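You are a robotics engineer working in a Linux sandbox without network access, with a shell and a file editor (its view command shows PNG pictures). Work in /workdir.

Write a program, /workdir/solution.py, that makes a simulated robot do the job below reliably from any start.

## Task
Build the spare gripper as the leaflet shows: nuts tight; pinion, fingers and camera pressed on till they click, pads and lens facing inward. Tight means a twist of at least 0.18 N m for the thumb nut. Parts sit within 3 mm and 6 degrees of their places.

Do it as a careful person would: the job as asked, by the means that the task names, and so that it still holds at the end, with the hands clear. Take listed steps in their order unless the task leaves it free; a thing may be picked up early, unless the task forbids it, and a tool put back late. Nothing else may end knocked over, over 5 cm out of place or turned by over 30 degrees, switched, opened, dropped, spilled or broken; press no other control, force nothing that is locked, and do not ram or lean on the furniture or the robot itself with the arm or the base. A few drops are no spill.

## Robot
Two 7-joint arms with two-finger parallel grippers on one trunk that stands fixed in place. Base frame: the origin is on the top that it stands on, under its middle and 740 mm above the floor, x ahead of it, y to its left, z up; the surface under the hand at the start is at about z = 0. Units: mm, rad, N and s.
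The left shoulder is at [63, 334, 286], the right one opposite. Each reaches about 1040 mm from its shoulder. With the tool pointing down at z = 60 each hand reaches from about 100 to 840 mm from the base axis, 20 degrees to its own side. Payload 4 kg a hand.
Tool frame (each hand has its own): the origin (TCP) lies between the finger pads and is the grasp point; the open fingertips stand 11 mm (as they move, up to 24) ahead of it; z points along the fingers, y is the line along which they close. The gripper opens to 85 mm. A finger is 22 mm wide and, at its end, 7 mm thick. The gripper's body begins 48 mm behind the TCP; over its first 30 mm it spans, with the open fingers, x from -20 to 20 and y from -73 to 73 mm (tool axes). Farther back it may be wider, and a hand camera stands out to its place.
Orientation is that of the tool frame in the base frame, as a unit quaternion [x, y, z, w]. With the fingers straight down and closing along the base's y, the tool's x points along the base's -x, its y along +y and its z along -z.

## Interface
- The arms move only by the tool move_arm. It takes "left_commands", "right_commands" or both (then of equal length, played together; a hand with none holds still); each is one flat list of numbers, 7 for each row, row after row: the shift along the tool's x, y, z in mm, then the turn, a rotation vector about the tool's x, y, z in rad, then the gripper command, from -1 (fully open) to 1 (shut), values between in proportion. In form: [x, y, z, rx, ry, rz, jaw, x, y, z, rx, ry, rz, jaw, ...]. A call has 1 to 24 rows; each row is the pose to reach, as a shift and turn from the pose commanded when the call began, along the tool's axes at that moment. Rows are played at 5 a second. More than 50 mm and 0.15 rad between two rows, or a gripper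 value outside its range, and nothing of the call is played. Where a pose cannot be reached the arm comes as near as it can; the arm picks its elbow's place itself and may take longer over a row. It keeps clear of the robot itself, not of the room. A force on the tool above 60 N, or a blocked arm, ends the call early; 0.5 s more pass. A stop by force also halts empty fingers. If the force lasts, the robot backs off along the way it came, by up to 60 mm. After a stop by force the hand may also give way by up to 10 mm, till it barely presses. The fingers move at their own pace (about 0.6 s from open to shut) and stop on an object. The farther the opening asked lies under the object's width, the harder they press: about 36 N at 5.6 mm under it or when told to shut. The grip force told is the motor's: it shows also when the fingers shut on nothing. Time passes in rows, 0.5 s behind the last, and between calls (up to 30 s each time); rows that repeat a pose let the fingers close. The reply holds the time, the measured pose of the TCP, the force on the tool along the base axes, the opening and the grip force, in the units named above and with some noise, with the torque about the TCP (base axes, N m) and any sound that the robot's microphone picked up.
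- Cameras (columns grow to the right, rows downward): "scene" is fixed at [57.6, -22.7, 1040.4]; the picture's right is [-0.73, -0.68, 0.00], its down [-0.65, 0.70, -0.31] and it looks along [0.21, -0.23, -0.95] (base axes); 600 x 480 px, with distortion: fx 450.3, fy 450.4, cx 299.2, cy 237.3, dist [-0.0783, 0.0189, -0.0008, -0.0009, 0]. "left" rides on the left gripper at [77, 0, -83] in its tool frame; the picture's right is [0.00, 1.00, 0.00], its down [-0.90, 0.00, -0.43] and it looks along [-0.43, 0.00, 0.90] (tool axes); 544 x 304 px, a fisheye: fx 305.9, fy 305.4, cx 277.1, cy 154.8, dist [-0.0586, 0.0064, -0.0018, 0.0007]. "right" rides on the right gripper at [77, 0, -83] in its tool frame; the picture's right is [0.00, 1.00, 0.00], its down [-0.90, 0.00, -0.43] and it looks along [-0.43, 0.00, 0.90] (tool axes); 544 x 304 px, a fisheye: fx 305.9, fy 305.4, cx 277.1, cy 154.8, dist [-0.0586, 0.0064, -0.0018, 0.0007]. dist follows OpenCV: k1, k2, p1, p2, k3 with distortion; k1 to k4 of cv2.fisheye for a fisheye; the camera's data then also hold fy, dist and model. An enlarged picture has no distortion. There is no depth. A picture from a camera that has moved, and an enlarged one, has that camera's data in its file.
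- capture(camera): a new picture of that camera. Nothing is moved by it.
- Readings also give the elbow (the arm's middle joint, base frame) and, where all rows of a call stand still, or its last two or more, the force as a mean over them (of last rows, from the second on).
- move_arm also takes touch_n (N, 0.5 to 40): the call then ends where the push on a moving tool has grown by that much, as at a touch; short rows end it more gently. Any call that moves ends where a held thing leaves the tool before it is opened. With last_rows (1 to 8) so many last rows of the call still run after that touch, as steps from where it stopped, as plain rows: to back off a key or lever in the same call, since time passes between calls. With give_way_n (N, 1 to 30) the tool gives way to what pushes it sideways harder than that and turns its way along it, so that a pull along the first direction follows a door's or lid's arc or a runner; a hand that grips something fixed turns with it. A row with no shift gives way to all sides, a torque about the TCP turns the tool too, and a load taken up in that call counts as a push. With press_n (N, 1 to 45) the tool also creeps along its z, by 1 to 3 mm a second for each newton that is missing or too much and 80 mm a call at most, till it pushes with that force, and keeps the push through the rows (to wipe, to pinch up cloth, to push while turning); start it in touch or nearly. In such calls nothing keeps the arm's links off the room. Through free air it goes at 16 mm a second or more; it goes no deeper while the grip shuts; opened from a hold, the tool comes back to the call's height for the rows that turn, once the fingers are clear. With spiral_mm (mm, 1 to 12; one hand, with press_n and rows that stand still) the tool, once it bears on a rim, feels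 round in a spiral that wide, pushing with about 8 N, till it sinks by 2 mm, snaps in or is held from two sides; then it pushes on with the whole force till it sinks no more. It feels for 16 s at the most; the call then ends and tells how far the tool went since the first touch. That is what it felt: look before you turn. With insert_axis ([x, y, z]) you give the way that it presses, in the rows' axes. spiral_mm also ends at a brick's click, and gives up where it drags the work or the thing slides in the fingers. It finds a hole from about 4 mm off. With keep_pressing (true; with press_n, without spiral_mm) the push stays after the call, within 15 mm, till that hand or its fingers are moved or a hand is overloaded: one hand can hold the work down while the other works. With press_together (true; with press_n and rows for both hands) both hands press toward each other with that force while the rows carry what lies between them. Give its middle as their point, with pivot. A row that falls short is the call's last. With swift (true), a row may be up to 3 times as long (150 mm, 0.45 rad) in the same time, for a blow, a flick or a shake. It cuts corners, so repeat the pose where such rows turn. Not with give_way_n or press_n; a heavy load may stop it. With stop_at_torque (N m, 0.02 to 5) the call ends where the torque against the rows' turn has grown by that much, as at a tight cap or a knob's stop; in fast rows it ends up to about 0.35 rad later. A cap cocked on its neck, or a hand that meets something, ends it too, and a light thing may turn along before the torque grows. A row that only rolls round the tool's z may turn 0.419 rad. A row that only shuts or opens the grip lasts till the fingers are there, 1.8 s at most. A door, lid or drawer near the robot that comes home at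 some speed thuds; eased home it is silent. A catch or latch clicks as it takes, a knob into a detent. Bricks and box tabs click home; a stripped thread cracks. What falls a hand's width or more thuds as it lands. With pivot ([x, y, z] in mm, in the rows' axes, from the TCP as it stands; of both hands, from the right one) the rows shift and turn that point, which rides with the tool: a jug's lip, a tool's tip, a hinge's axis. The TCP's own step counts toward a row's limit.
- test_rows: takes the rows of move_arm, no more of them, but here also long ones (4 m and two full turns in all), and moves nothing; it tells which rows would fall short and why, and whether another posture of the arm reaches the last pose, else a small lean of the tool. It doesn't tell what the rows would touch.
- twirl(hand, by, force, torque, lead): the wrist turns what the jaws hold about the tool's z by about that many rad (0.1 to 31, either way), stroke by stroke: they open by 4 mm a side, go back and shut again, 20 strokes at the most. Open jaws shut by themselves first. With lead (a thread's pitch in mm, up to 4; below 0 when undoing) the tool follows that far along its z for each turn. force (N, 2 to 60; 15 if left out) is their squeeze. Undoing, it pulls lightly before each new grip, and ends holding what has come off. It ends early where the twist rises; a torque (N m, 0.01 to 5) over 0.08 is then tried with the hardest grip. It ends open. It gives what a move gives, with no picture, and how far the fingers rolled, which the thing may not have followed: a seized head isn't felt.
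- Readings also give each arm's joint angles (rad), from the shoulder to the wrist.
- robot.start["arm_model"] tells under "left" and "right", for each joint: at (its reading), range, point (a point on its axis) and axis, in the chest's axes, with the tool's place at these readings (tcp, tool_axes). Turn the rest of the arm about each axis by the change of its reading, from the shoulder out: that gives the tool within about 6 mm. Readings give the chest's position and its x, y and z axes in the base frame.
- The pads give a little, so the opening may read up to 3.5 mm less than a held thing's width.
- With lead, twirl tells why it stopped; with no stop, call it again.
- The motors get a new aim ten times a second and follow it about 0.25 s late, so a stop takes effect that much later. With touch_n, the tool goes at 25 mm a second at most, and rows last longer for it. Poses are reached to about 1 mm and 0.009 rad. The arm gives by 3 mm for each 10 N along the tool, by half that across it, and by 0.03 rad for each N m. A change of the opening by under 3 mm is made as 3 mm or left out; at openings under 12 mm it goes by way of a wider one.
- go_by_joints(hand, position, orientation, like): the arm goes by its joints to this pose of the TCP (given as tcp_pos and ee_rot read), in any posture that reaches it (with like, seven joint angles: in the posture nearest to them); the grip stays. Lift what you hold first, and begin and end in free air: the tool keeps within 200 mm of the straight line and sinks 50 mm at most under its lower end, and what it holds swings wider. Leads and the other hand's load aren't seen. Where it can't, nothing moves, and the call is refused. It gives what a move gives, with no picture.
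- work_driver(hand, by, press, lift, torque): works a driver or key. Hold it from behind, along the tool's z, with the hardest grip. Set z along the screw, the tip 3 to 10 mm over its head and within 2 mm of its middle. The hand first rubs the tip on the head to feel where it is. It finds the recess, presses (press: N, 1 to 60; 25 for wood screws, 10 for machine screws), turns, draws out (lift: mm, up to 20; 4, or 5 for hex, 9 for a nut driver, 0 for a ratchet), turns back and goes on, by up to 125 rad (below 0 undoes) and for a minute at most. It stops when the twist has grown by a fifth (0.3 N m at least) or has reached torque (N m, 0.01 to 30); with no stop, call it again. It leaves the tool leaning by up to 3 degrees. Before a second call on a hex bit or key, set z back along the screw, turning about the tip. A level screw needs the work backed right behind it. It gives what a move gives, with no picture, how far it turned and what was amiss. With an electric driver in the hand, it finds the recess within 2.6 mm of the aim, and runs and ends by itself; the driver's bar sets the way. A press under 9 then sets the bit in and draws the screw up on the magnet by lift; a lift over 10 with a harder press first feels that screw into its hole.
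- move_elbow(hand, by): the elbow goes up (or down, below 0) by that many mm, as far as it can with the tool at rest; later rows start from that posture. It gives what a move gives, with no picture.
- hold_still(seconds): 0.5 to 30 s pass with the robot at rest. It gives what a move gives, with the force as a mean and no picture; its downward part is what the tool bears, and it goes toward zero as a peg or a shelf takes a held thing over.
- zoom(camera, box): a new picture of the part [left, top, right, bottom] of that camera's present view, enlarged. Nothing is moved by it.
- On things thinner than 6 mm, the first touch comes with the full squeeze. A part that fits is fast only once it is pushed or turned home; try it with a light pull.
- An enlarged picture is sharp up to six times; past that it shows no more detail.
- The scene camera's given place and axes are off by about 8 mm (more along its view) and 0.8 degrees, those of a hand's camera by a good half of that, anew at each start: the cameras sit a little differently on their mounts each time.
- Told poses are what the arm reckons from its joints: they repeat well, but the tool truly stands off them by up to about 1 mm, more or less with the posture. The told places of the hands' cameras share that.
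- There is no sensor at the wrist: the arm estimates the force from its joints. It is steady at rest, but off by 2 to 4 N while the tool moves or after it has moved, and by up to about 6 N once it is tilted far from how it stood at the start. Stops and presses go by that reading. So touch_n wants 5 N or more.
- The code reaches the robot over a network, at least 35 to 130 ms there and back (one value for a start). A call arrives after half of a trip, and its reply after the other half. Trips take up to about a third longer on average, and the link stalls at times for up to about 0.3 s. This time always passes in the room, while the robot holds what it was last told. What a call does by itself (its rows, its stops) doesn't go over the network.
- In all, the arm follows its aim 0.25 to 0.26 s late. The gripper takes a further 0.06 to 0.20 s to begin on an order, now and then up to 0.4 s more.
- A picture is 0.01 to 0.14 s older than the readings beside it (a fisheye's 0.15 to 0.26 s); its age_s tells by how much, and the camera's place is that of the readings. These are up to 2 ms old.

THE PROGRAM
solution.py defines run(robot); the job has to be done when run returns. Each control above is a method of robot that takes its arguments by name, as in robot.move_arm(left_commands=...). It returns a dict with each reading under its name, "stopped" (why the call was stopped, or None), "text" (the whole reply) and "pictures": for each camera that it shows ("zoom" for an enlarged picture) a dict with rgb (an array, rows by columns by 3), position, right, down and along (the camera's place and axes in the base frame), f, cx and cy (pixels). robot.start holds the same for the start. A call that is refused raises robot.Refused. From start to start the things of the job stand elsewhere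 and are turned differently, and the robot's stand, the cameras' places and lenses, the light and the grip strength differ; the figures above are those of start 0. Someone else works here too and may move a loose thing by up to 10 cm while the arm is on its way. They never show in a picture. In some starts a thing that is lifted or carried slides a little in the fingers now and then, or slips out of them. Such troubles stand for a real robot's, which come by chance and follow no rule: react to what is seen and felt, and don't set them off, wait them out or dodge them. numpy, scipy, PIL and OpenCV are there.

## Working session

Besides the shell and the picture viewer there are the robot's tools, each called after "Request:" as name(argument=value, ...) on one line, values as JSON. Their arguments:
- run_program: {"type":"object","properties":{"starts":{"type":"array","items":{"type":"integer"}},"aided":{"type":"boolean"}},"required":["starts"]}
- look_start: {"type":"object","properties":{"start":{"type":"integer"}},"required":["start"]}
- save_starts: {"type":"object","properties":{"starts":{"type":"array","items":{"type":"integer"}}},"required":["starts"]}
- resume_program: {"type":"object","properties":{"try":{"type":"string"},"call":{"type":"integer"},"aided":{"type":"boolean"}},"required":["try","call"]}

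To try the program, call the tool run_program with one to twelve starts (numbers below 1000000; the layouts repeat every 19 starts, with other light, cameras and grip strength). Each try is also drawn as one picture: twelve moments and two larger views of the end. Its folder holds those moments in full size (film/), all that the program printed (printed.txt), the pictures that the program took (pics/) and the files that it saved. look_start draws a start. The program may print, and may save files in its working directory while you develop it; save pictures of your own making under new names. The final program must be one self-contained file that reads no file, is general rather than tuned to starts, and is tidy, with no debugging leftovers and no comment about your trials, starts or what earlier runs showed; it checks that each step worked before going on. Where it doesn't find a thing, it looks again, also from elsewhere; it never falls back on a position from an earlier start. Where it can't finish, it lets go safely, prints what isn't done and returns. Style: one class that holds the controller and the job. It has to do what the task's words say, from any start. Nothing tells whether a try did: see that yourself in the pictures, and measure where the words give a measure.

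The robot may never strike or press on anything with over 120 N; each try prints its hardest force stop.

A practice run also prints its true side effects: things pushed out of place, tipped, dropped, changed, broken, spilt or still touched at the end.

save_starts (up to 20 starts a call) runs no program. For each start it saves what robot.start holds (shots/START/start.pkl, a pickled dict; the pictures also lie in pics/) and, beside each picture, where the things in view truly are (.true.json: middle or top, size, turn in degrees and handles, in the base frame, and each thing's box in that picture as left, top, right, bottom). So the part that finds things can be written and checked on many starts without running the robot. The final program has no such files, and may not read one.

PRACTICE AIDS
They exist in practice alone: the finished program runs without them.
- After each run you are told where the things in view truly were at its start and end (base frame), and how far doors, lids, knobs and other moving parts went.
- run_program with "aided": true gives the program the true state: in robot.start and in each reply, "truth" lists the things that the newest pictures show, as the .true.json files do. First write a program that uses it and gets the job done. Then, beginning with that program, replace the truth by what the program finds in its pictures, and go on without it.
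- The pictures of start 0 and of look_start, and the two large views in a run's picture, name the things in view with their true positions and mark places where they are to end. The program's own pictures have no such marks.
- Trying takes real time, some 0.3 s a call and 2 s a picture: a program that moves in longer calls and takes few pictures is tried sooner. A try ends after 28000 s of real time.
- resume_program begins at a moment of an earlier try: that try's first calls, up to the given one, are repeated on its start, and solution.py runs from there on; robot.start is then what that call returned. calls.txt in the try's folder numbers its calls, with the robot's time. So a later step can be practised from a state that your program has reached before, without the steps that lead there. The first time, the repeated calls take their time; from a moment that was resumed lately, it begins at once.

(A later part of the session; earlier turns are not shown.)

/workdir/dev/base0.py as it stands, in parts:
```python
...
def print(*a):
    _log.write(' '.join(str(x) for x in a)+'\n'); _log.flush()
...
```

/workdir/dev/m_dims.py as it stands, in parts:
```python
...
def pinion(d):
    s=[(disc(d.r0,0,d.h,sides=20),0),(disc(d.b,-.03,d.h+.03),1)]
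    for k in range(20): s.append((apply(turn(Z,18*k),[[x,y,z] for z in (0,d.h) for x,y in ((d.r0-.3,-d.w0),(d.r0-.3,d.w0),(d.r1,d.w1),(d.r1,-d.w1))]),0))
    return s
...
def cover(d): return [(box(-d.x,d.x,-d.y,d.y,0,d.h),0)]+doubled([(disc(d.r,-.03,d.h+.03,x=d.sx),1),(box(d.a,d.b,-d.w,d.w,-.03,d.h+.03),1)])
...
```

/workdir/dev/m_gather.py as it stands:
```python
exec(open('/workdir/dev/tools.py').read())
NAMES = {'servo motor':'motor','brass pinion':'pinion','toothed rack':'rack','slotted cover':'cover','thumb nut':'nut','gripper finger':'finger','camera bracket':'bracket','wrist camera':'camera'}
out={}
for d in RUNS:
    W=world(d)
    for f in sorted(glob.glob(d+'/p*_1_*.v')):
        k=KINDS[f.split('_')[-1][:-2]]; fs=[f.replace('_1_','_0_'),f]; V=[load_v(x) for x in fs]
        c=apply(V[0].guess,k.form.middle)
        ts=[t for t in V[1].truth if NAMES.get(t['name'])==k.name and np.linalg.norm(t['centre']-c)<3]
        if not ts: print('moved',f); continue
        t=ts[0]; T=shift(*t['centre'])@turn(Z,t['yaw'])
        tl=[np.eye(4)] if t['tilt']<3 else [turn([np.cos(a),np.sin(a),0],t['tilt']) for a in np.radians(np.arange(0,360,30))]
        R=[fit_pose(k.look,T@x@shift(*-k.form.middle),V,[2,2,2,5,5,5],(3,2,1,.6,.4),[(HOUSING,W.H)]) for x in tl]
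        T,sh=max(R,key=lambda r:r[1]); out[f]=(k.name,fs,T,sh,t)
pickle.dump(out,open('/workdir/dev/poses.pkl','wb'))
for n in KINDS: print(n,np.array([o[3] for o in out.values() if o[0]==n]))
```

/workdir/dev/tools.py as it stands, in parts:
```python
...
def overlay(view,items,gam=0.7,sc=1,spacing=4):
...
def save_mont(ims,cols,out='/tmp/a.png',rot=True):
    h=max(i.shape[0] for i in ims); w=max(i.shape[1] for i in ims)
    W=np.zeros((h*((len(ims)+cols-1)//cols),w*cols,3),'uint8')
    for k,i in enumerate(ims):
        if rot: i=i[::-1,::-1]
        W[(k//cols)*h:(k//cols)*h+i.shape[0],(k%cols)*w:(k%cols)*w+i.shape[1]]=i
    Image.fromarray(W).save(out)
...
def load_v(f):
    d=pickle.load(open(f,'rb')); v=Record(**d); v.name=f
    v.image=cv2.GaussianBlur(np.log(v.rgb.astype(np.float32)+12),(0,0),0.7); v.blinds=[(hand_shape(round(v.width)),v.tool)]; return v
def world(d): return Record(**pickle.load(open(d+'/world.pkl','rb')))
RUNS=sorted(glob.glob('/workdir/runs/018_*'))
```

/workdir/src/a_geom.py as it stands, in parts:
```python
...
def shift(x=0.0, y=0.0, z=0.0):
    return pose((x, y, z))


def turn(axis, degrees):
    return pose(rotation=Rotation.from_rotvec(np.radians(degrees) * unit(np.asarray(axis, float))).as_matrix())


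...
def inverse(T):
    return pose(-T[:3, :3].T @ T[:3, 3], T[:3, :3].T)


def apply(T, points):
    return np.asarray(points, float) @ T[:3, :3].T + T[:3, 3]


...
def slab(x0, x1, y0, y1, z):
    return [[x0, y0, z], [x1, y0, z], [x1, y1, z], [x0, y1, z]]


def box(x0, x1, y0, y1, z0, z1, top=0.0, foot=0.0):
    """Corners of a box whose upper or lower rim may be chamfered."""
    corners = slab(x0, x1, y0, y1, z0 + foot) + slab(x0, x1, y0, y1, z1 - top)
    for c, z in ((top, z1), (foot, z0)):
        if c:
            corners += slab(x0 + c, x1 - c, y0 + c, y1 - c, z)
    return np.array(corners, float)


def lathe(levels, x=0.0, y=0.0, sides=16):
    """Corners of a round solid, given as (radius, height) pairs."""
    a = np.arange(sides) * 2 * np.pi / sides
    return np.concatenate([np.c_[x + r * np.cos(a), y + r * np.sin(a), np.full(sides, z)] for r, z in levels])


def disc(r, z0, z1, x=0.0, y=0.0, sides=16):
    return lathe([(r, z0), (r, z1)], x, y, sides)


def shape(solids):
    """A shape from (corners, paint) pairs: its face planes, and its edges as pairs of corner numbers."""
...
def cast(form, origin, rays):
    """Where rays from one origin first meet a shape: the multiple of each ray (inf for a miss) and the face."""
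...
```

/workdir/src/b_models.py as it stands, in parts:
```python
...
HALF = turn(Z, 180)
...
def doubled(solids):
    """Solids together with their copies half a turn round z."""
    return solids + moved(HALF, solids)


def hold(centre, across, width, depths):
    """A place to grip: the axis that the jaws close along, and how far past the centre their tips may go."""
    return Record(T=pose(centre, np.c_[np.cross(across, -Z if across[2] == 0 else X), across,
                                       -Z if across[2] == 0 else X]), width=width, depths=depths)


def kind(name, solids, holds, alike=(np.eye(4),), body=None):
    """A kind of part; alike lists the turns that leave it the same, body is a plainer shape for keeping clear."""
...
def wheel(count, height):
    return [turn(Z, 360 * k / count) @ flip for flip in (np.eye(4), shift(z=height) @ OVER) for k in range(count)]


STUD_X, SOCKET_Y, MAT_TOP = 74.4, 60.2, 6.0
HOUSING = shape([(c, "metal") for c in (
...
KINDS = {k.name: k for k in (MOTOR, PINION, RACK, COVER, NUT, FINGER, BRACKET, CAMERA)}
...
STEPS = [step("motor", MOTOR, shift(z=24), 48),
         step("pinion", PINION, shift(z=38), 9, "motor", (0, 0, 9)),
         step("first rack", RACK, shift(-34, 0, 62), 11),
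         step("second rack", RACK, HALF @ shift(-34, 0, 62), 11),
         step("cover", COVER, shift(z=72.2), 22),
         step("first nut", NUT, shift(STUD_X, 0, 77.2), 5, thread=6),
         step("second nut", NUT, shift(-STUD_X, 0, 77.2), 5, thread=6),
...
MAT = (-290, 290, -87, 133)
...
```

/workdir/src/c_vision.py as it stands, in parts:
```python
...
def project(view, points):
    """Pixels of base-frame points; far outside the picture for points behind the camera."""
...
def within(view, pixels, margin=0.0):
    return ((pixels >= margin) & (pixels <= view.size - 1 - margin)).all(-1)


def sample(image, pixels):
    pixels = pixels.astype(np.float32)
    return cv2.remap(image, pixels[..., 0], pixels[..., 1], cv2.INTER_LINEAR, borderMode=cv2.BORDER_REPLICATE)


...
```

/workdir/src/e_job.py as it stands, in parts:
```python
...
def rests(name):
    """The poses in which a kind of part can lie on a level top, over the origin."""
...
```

View /tmp/a.png

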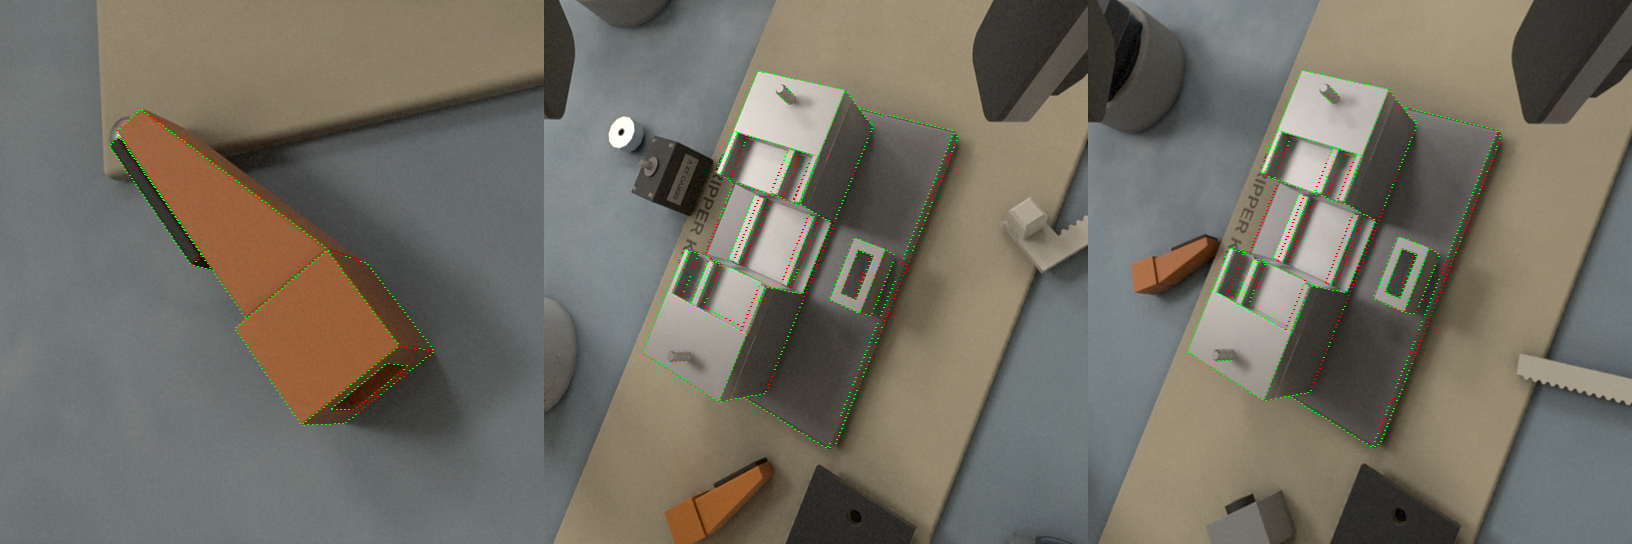

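```bash
cd /workdir && python - <<'E'
s=open('src/a_geom.py').read()
a=s.index("def box("); b=s.index("def lathe(")
s=s[:a]+'''def box(x0, x1, y0, y1, z0, z1, top=0.0, foot=0.0, steep=1.0):
    """Corners of a box whose upper or lower rim may be chamfered."""
    corners = slab(x0, x1, y0, y1, z0 + steep * foot) + slab(x0, x1, y0, y1, z1 - steep * top)
    for c, z in ((top, z1), (foot, z0)):
        if c:
            corners += slab(x0 + c, x1 - c, y0 + c, y1 - c, z)
    return np.array(corners, float)


'''+s[b:]
open('src/a_geom.py','w').write(s)
s=open('src/b_models.py').read()
a=s.index("STUD_X, SOCKET_Y"); b=s.index("KINDS = ")
s=s[:a]+'''STUD_X, SOCKET_Y, MAT_TOP = 74.1, 60.1, 6.0
HOUSING = shape([(c, "metal") for c in (
    box(-94.6, 94.6, -49.3, 74.1, MAT_TOP, 18), box(-22.9, 22.9, -28, 28, 18, 23.6),
    box(-17.9, -12.5, 51.2, 69.1, 18, 41.6), box(12.5, 17.9, 51.2, 69.1, 18, 41.6),
    box(-12.5, 12.5, 51.2, 55.7, 18, 41.6), box(-12.5, 12.5, 64.5, 69.1, 18, 41.6))] + doubled([(c, "metal") for c in (
        box(22.9, 86, -28, 28, 18, 61.8), box(48.8, 86, -28, 28, 61.8, 72), box(22.5, 49.9, 24, 28, 61.8, 72, top=1),
        box(22.5, 49.9, -28, -24, 61.8, 72, top=1), box(22.5, 49.9, -13, -7.55, 61.8, 69, top=1),
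        box(-22.9, 22.9, 15.5, 20.6, 23.6, 30.5, top=1), lathe([(3, 72), (3, 86.2), (2, 87.2)], x=STUD_X))]))

MOTOR = kind("motor", [(box(-22, 22, -15, 15, 0, 35.2, foot=1.5, steep=1.5), "dark"), (disc(7.1, 35.2, 38.2), "steel"),
                       (lathe([(3, 38.2), (3, 45), (2, 46.4)]), "steel")]
             + doubled([(box(-17.1, 17.1, 15, 15.05, 13.3, 25.6), "label")]),
             [hold((x, 0, 24), Y, 30, (9, 3)) for x in (0, -9, 9)] + [hold((0, 0, 20), X, 44, (9, 3))],
             [np.eye(4), HALF])
TOOTH = np.array([[x, y, z] for z in (0, 9) for x, y in ((11.3, -1.46), (11.3, 1.46), (13.27, 0.54), (13.27, -0.54))])
PINION = kind("pinion", [(disc(11.6, 0, 9, sides=20), "brass"), (disc(3.3, -0.03, 9.03), "hole")]
              + [(apply(turn(Z, 18 * k), TOOTH), "brass") for k in range(20)],
              [hold((0, 0, 4.5), Y, 26, (3, 1.5, 0, -1.5))], wheel(20, 9), [(disc(13, 0, 9, sides=20), "brass")])
RACK = kind("rack", [(box(-8, 76.1, -23.6, -13.2, 0, 9.1, foot=1), "cream"), (box(-8, 8.1, -14.2, 7.1, 0, 9.1, foot=1), "cream"),
                     (box(-6, 6, -6, 6, 9.1, 32.1, top=1.45, steep=1.6), "cream")],
            [hold((0, 0, 21), axis, 12, (9, 6, 3)) for axis in (Y, X)] + [hold((36, -17.7, 4.5), Y, 11.6, (3, 1, -1))])
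COVER = kind("cover", [(box(-86, 86, -27.8, 27.8, 0, 5), "dark")]
             + doubled([(disc(3.8, -0.03, 5.03, x=STUD_X), "hole"), (box(20.4, 47.7, -7.3, 7.3, -0.03, 5.03), "hole")]),
             [hold((0, 0, 2.5), Y, 56, (7, 4, 1.2, -0.5))], wheel(2, 5))
NUT = kind("nut", [(disc(13.1, 5, 16, sides=12), "steel"), (disc(7, 0, 5), "steel"), (disc(3.3, -0.03, 16.03), "hole")],
           [hold((0, 0, 9), apply(turn(Z, 15), Y), 25.2, (6.5, 4.5, 2.5, 0.5))], wheel(12, 16)[:12])
FINGER = kind("finger", [(box(-10.9, 10.9, -10.9, 10.9, 0, 20.8), "orange"), (box(8.9, 11.7, -8.4, 8.4, 36.3, 66.6), "dark"),
                         (np.array(slab(-10.85, 8.9, -8.6, 8.6, 20.8) + slab(2.1, 8.9, -8.6, 8.6, 67.7)), "orange"),
                         (box(-6.4, 6.4, -6.4, 6.4, -0.03, 1), "hole")],
              [hold((3, 0, 46), Y, 17.7, (13, 6))] + [hold((0, 0, 13), axis, 22, (7, 4, 1)) for axis in (X, Y)])
BRACKET = kind("bracket", [(box(-12, 12, -4, 4, 0, 65), "blue"), (box(-6, 6, -4, 4, 65, 75, top=1.15, steep=1.6), "blue")],
               [hold((0, 0, 52), X, 24, (12, 2.5, 0)), hold((0, 0, 52), Y, 8, (12,))], [np.eye(4), HALF])
CAMERA = kind("camera", [(box(-18.9, 18.9, -11.9, 11.9, 0, 29.9), "grey"), (box(-6.4, 6.4, -4.4, 4.4, -0.03, 1), "hole"),
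                         (apply(shift(z=18) @ turn(X, 90), disc(9, 11.9, 17, sides=24)), "dark")],
              [hold((0, 0, 16), X, 38, (9, 4)), hold((0, 0, 15), Z, 30, (9, 4))])

'''+s[b:]
s=s.replace('shift(z=38), 9, "motor"','shift(z=38.4), 9, "motor"').replace("shift(z=72.2), 22","shift(z=72), 22").replace("0, 77.2)","0, 77)")
open('src/b_models.py','w').write(s)
E
python dev/m_gather.py; cat > /tmp/t.py <<'E'
exec(open('/workdir/dev/tools.py').read())
for n in KINDS: print(n,[tuple(np.round(T[2,:3],2)) for T in rests(n)])
P=pickle.load(open('/workdir/dev/poses.pkl','rb'))
from collections import defaultdict
S=defaultdict(list)
def rays(v,px): return np.c_[(px-v.centre)/v.f,np.ones(len(px))]@v.T[:3,:3].T
ref={}
for d in RUNS:
  W=world(d)
  for f in sorted(glob.glob(d+'/s*_zoom.v')):
    v=load_v(f); x,y=np.mgrid[-320:500:15,-300:220:15].reshape(2,-1); ins=np.minimum.reduce([x-MAT[0],MAT[1]-x,y-MAT[2],MAT[3]-y])
    px=project(v,apply(W.H,np.c_[x,y,0*x])); ok=within(v,px,3); c=sample(v.image,px[None])[0]
    for nm,m in (('table',ins<-10),('mat',(ins>10)&(abs(x)>110))):
        if (m&ok).sum()>40: ref.setdefault((d,v.hand,nm),[]).append(np.median(c[m&ok],0))
op=lambda c:np.stack([c.mean(-1),c[...,0]-c[...,2],c[...,1]-(c[...,0]+c[...,2])/2],-1)
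for d in RUNS:
    print(d[-2:],*[f"{h[0]} {nm} {op(np.median(ref[d,h,nm],0))}" for h in ('left','right') for nm in ('table','mat') if (d,h,nm) in ref])
for n,fs,T,sh,t in P.values():
    if sh<.68: continue
    for f in fs:
        v=load_v(f); d=os.path.dirname(f)
        if (d,v.hand,'table') not in ref: continue
        px=np.mgrid[2:544:6,2:544:6].reshape(2,-1).T.astype(float); k=KINDS[n]; B=inverse(T)
        t_,fc=cast(k.look,apply(B,v.T[:3,3]),rays(v,px)@B[:3,:3].T); hit=np.isfinite(t_)
        c=op(sample(v.image,px[None])[0]-np.median(ref[d,v.hand,'table'],0))
        for p in set(k.look.paints[fc[hit]]): S[n,p].append(c[hit&(k.look.paints[fc]==p)])
for k in sorted(S):
    c=np.concatenate(S[k]); print(k,len(c),*np.percentile(c,[5,25,50,75,95],0).T)
E
python /tmp/t.py
```

```text
motor [0.91 0.78 0.82 0.86 0.83 0.78 0.83 0.9  0.86 0.84]
pinion [0.52 0.87 0.86 0.93 0.92 0.95 0.89 0.5  0.93 0.74]
rack [0.79 0.81 0.69 0.76 0.85 0.84 0.8  0.8  0.85 0.77 0.76 0.78 0.77 0.82 0.86 0.76 0.78 0.86 0.78]
cover [0.93 0.87 0.9  0.95 0.87 0.86 0.9  0.86 0.95 0.93]
nut [0.93 0.86 0.79 0.82 0.95 0.95 0.96 0.89 0.98 0.94 0.73 0.93 0.91 0.84 0.92 0.79 0.94 0.95 0.74 0.95]
finger [0.86 0.86 0.8  0.82 0.87 0.89 0.92 0.9  0.92 0.82 0.86 0.75 0.79 0.75 0.87 0.85 0.75 0.83 0.84 0.94]
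bracket [0.7  0.58 0.78 0.73 0.74 0.63 0.62 0.74 0.75 0.77]
camera [0.91 0.87 0.88 0.82 0.85 0.69 0.8  0.91 0.88 0.68]
motor [(np.float64(0.0), np.float64(0.0), np.float64(1.0)), (np.float64(0.0), np.float64(-1.0), np.float64(0.0)), (np.float64(1.0), np.float64(0.0), np.float64(0.0)), (np.float64(0.48), np.float64(0.0), np.float64(-0.88)), (np.float64(-0.0), np.float64(0.0), np.float64(-1.0))]
pinion [(np.float64(0.0), np.float64(0.0), np.float64(1.0)), (np.float64(0.97), np.float64(0.24), np.float64(0.0)), (np.float64(0.71), np.float64(0.71), np.float64(0.0))]
rack [(np.float64(0.0), np.float64(0.0), np.float64(1.0)), (np.float64(0.0), np.float64(1.0), np.float64(0.0)), (np.float64(0.0), np.float64(0.77), np.float64(-0.64))]
cover [(np.float64(0.0), np.float64(0.0), np.float64(1.0)), (np.float64(0.0), np.float64(1.0), np.float64(0.0)), (np.float64(1.0), np.float64(0.0), np.float64(0.0))]
nut [(np.float64(0.0), np.float64(0.0), np.float64(1.0)), (np.float64(0.96), np.float64(0.27), np.float64(-0.0)), (np.float64(-0.0), np.float64(0.0), np.float64(-1.0))]
finger [(np.float64(0.0), np.float64(0.0), np.float64(1.0)), (np.float64(0.0), np.float64(-1.0), np.float64(-0.04)), (np.float64(0.0), np.float64(1.0), np.float64(-0.04)), (np.float64(0.96), np.float64(0.0), np.float64(-0.27))]
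bracket [(np.float64(0.0), np.float64(0.0), np.float64(1.0)), (np.float64(1.0), np.float64(0.0), np.float64(0.0)), (np.float64(0.0), np.float64(1.0), np.float64(0.0)), (np.float64(-0.0), np.float64(0.0), np.float64(-1.0))]
camera [(np.float64(0.0), np.float64(0.0), np.float64(1.0)), (np.float64(0.0), np.float64(0.87), np.float64(0.49)), (np.float64(-1.0), np.float64(0.0), np.float64(0.0)), (np.float64(1.0), np.float64(0.0), np.float64(0.0)), (np.float64(0.0), np.float64(-1.0), np.float64(0.0)), (np.float64(0.0), np.float64(1.0), np.float64(0.0)), (np.float64(-0.0), np.float64(0.0), np.float64(-1.0))]
19 r table [ 4.57 -0.09  0.03] r mat [4.65 0.39 0.07]
20 r table [ 4.63 -0.11  0.03] r mat [4.73 0.35 0.07]
21 r table [ 4.48 -0.18  0.03] r mat [4.49 0.28 0.07]
22 r table [ 4.56 -0.18  0.03] r mat [4.69 0.31 0.06]
23 r table [ 4.65 -0.18  0.03] r mat [4.82 0.32 0.07]
24 r table [ 4.72 -0.07  0.03] r mat [4.82 0.41 0.06]
27 r table [ 4.72 -0.16  0.02] r mat [4.85 0.29 0.07]
28 r table [ 4.65 -0.2   0.04] r mat [4.67 0.27 0.08]
30 r table [ 4.73 -0.18 -0.01] r mat [4.79 0.23 0.04]
31 r table [ 4.66 -0.25  0.04] r mat [4.78 0.24 0.07]
('bracket', np.str_('blue')) 11772 [-1.64 -1.14 -0.87 -0.67 -0.07] [-0.83 -0.52 -0.33 -0.03  0.23] [-0.06 -0.02  0.01  0.03  0.06]
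('camera', np.str_('dark')) 1996 [-1.51 -1.22 -1.07 -0.89 -0.54] [-0.19  0.08  0.2   0.23  0.28] [-0.04 -0.02 -0.01 -0.    0.02]
('camera', np.str_('grey')) 25583 [-0.85 -0.41 -0.11 -0.05  0.07] [0.1  0.17 0.21 0.22 0.25] [-0.03 -0.02 -0.01 -0.01  0.01]
('cover', np.str_('dark')) 24133 [-1.34 -1.2  -1.07 -0.75 -0.51] [0.12 0.15 0.18 0.21 0.27] [-0.05 -0.04 -0.03 -0.01  0.01]
('cover', np.str_('hole')) 2380 [-1.7  -1.5  -1.37 -1.15 -0.75] [0.25 0.39 0.46 0.5  0.55] [-0.02  0.01  0.03  0.05  0.07]
('finger', np.str_('dark')) 4337 [-1.74 -1.44 -1.25 -1.02 -0.81] [0.13 0.2  0.25 0.32 1.02] [-0.07 -0.03 -0.02 -0.    0.02]
('finger', np.str_('hole')) 650 [-1.62 -1.49 -1.31 -1.04 -0.76] [1.   1.19 1.27 1.36 1.47] [-0.2  -0.14 -0.09 -0.05  0.02]
('finger', np.str_('orange')) 36759 [-0.96 -0.48 -0.33 -0.21 -0.05] [0.95 1.2  1.36 1.52 1.61] [-0.08 -0.05 -0.01  0.04  0.07]
('motor', np.str_('dark')) 25354 [-1.27 -1.01 -0.85 -0.67 -0.44] [0.09 0.18 0.22 0.24 0.28] [-0.04 -0.02 -0.01 -0.    0.02]
('motor', np.str_('label')) 2048 [-0.72 -0.44 -0.26  0.15  0.29] [0.13 0.18 0.24 0.26 0.29] [-0.03 -0.02 -0.02 -0.01  0.02]
('motor', np.str_('steel')) 2691 [-1.36 -0.45 -0.18  0.1   0.81] [0.09 0.2  0.25 0.3  0.34] [-0.03 -0.02 -0.01 -0.    0.01]
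('nut', np.str_('hole')) 2410 [-1.18 -1.01 -0.92 -0.83 -0.55] [-0.05 -0.01  0.03  0.13  0.49] [-0.03 -0.01  0.    0.02  0.04]
('nut', np.str_('steel')) 45674 [-0.46 -0.16 -0.07  0.51  0.85] [-0.06  0.16  0.22  0.29  0.37] [-0.03 -0.02 -0.01 -0.    0.02]
('pinion', np.str_('brass')) 14491 [-1.14 -0.77 -0.62 -0.03  0.38] [0.76 1.26 1.41 1.51 1.61] [0.15 0.28 0.34 0.36 0.39]
('pinion', np.str_('hole')) 814 [-1.91 -1.36 -1.22 -1.07 -0.93] [0.29 0.87 1.09 1.41 1.63] [-0.02  0.16  0.23  0.28  0.33]
('rack', np.str_('cream')) 26183 [-0.43  0.04  0.28  0.38  0.53] [0.22 0.29 0.32 0.33 0.37] [-0.01 -0.    0.    0.01  0.02]
```

```bash
cd /workdir && cat > /tmp/t.py <<'E'
exec(open('/workdir/dev/tools.py').read())
ims=[]
for d,k in ((RUNS[0],4),(RUNS[8],1),(RUNS[9],1),(RUNS[3],3)):
    W=world(d); v=load_v(d+f'/s{k}_wide.v')
    g=np.stack(np.meshgrid(np.arange(-480,500,2.),np.arange(330,-340,-2.)),-1); P=apply(W.H,np.concatenate([g,0*g[...,:1]+3],-1))
    px=project(v,P); c=sample(v.image,px); ok=within(v,px)
    t=c[...,0]-c[...,2]; t0=np.percentile(t[ok],25)
    a=sample(v.rgb,px); a[~ok]=0
    b=cv2.applyColorMap(np.clip((t-t0+.15)/.8*255,0,255).astype('uint8'),cv2.COLORMAP_TURBO)[...,::-1].copy(); b[~ok]=0
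    ims+=[a,b]
save_mont([ims[i] for i in (0,2,4,1,3,5)],3,rot=False)
E
python /tmp/t.py
```

```text
(no output)
```

View /tmp/a.png

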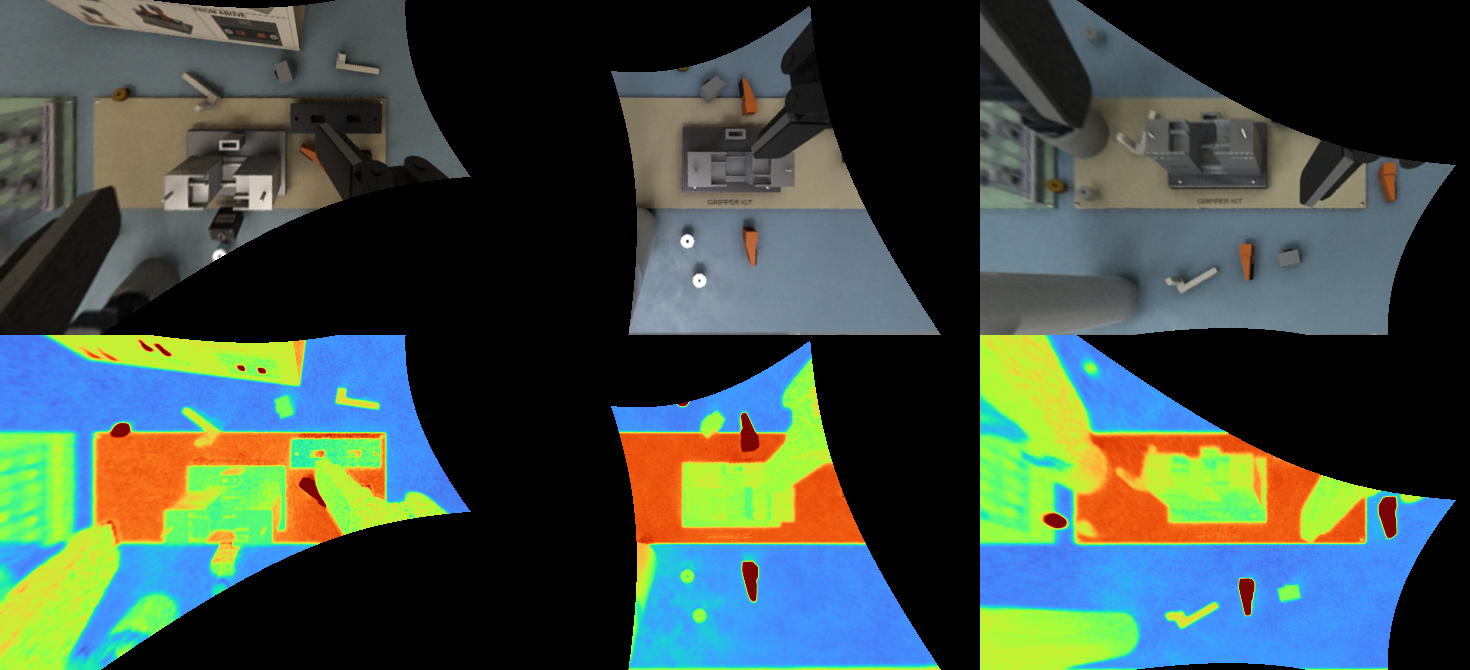

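```bash
cd /workdir && ls runs/018_start31/p*pinion*; ls runs/016_start1/ | head -30 | tr '\n' ' '; cat > /tmp/t.py <<'E'
exec(open('/workdir/dev/tools.py').read())
ims=[]
d=RUNS[9]; W=world(d)
items=[(shape([(box(-365,-358,-72,124,9,149),0),(box(-376,-347,-78,130,6,22),0),(box(-700,-330,-87,133,0,6),0)]),W.H)]
for f in sorted(glob.glob(d+'/p*pinion.v'))+[d+'/s0_zoom.v']: v=load_v(f); v.blinds=[]; ims.append(overlay(v,items))
W=world(RUNS[0]); items=[(items[0][0],W.H)]
for f in [RUNS[0]+'/s5_zoom.v',RUNS[0]+'/s0_zoom.v']: v=load_v(f); v.blinds=[]; ims.append(overlay(v,items))
fs=sorted(glob.glob('/workdir/runs/01[3-6]_start1/film/*')); print(fs[-3:])
W=world(RUNS[5]); f=sorted(glob.glob(RUNS[5]+'/p*cover.v'))[1]; ims.append(overlay(load_v(f),[],gam=.45))
save_mont([cv2.resize(i,None,fx=.85,fy=.85,interpolation=cv2.INTER_AREA) for i in ims],3)
E
python /tmp/t.py
```

```text
runs/018_start31/p09_0_pinion.v
runs/018_start31/p09_1_pinion.v
calls.txt f036_0_finger.jpg f036_0_finger.view f036_1_finger.jpg f036_1_finger.view f037_0_finger.jpg f037_0_finger.view f038_load_finger.jpg f038_load_finger.view f039_0_housing.jpg f039_0_housing.view f040_load_finger.jpg f040_load_finger.view f041_0_housing.jpg f041_0_housing.view f042_0_finger.jpg f042_0_finger.view f043_0_finger.jpg f043_0_finger.view f043_1_finger.jpg f043_1_finger.view f044_0_finger.jpg f044_0_finger.view film film.png log.txt pics printed.txt s8.pkl solution.py ['/workdir/runs/016_start1/film/09_443s.png', '/workdir/runs/016_start1/film/10_492s.png', '/workdir/runs/016_start1/film/11_496s.png']
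```

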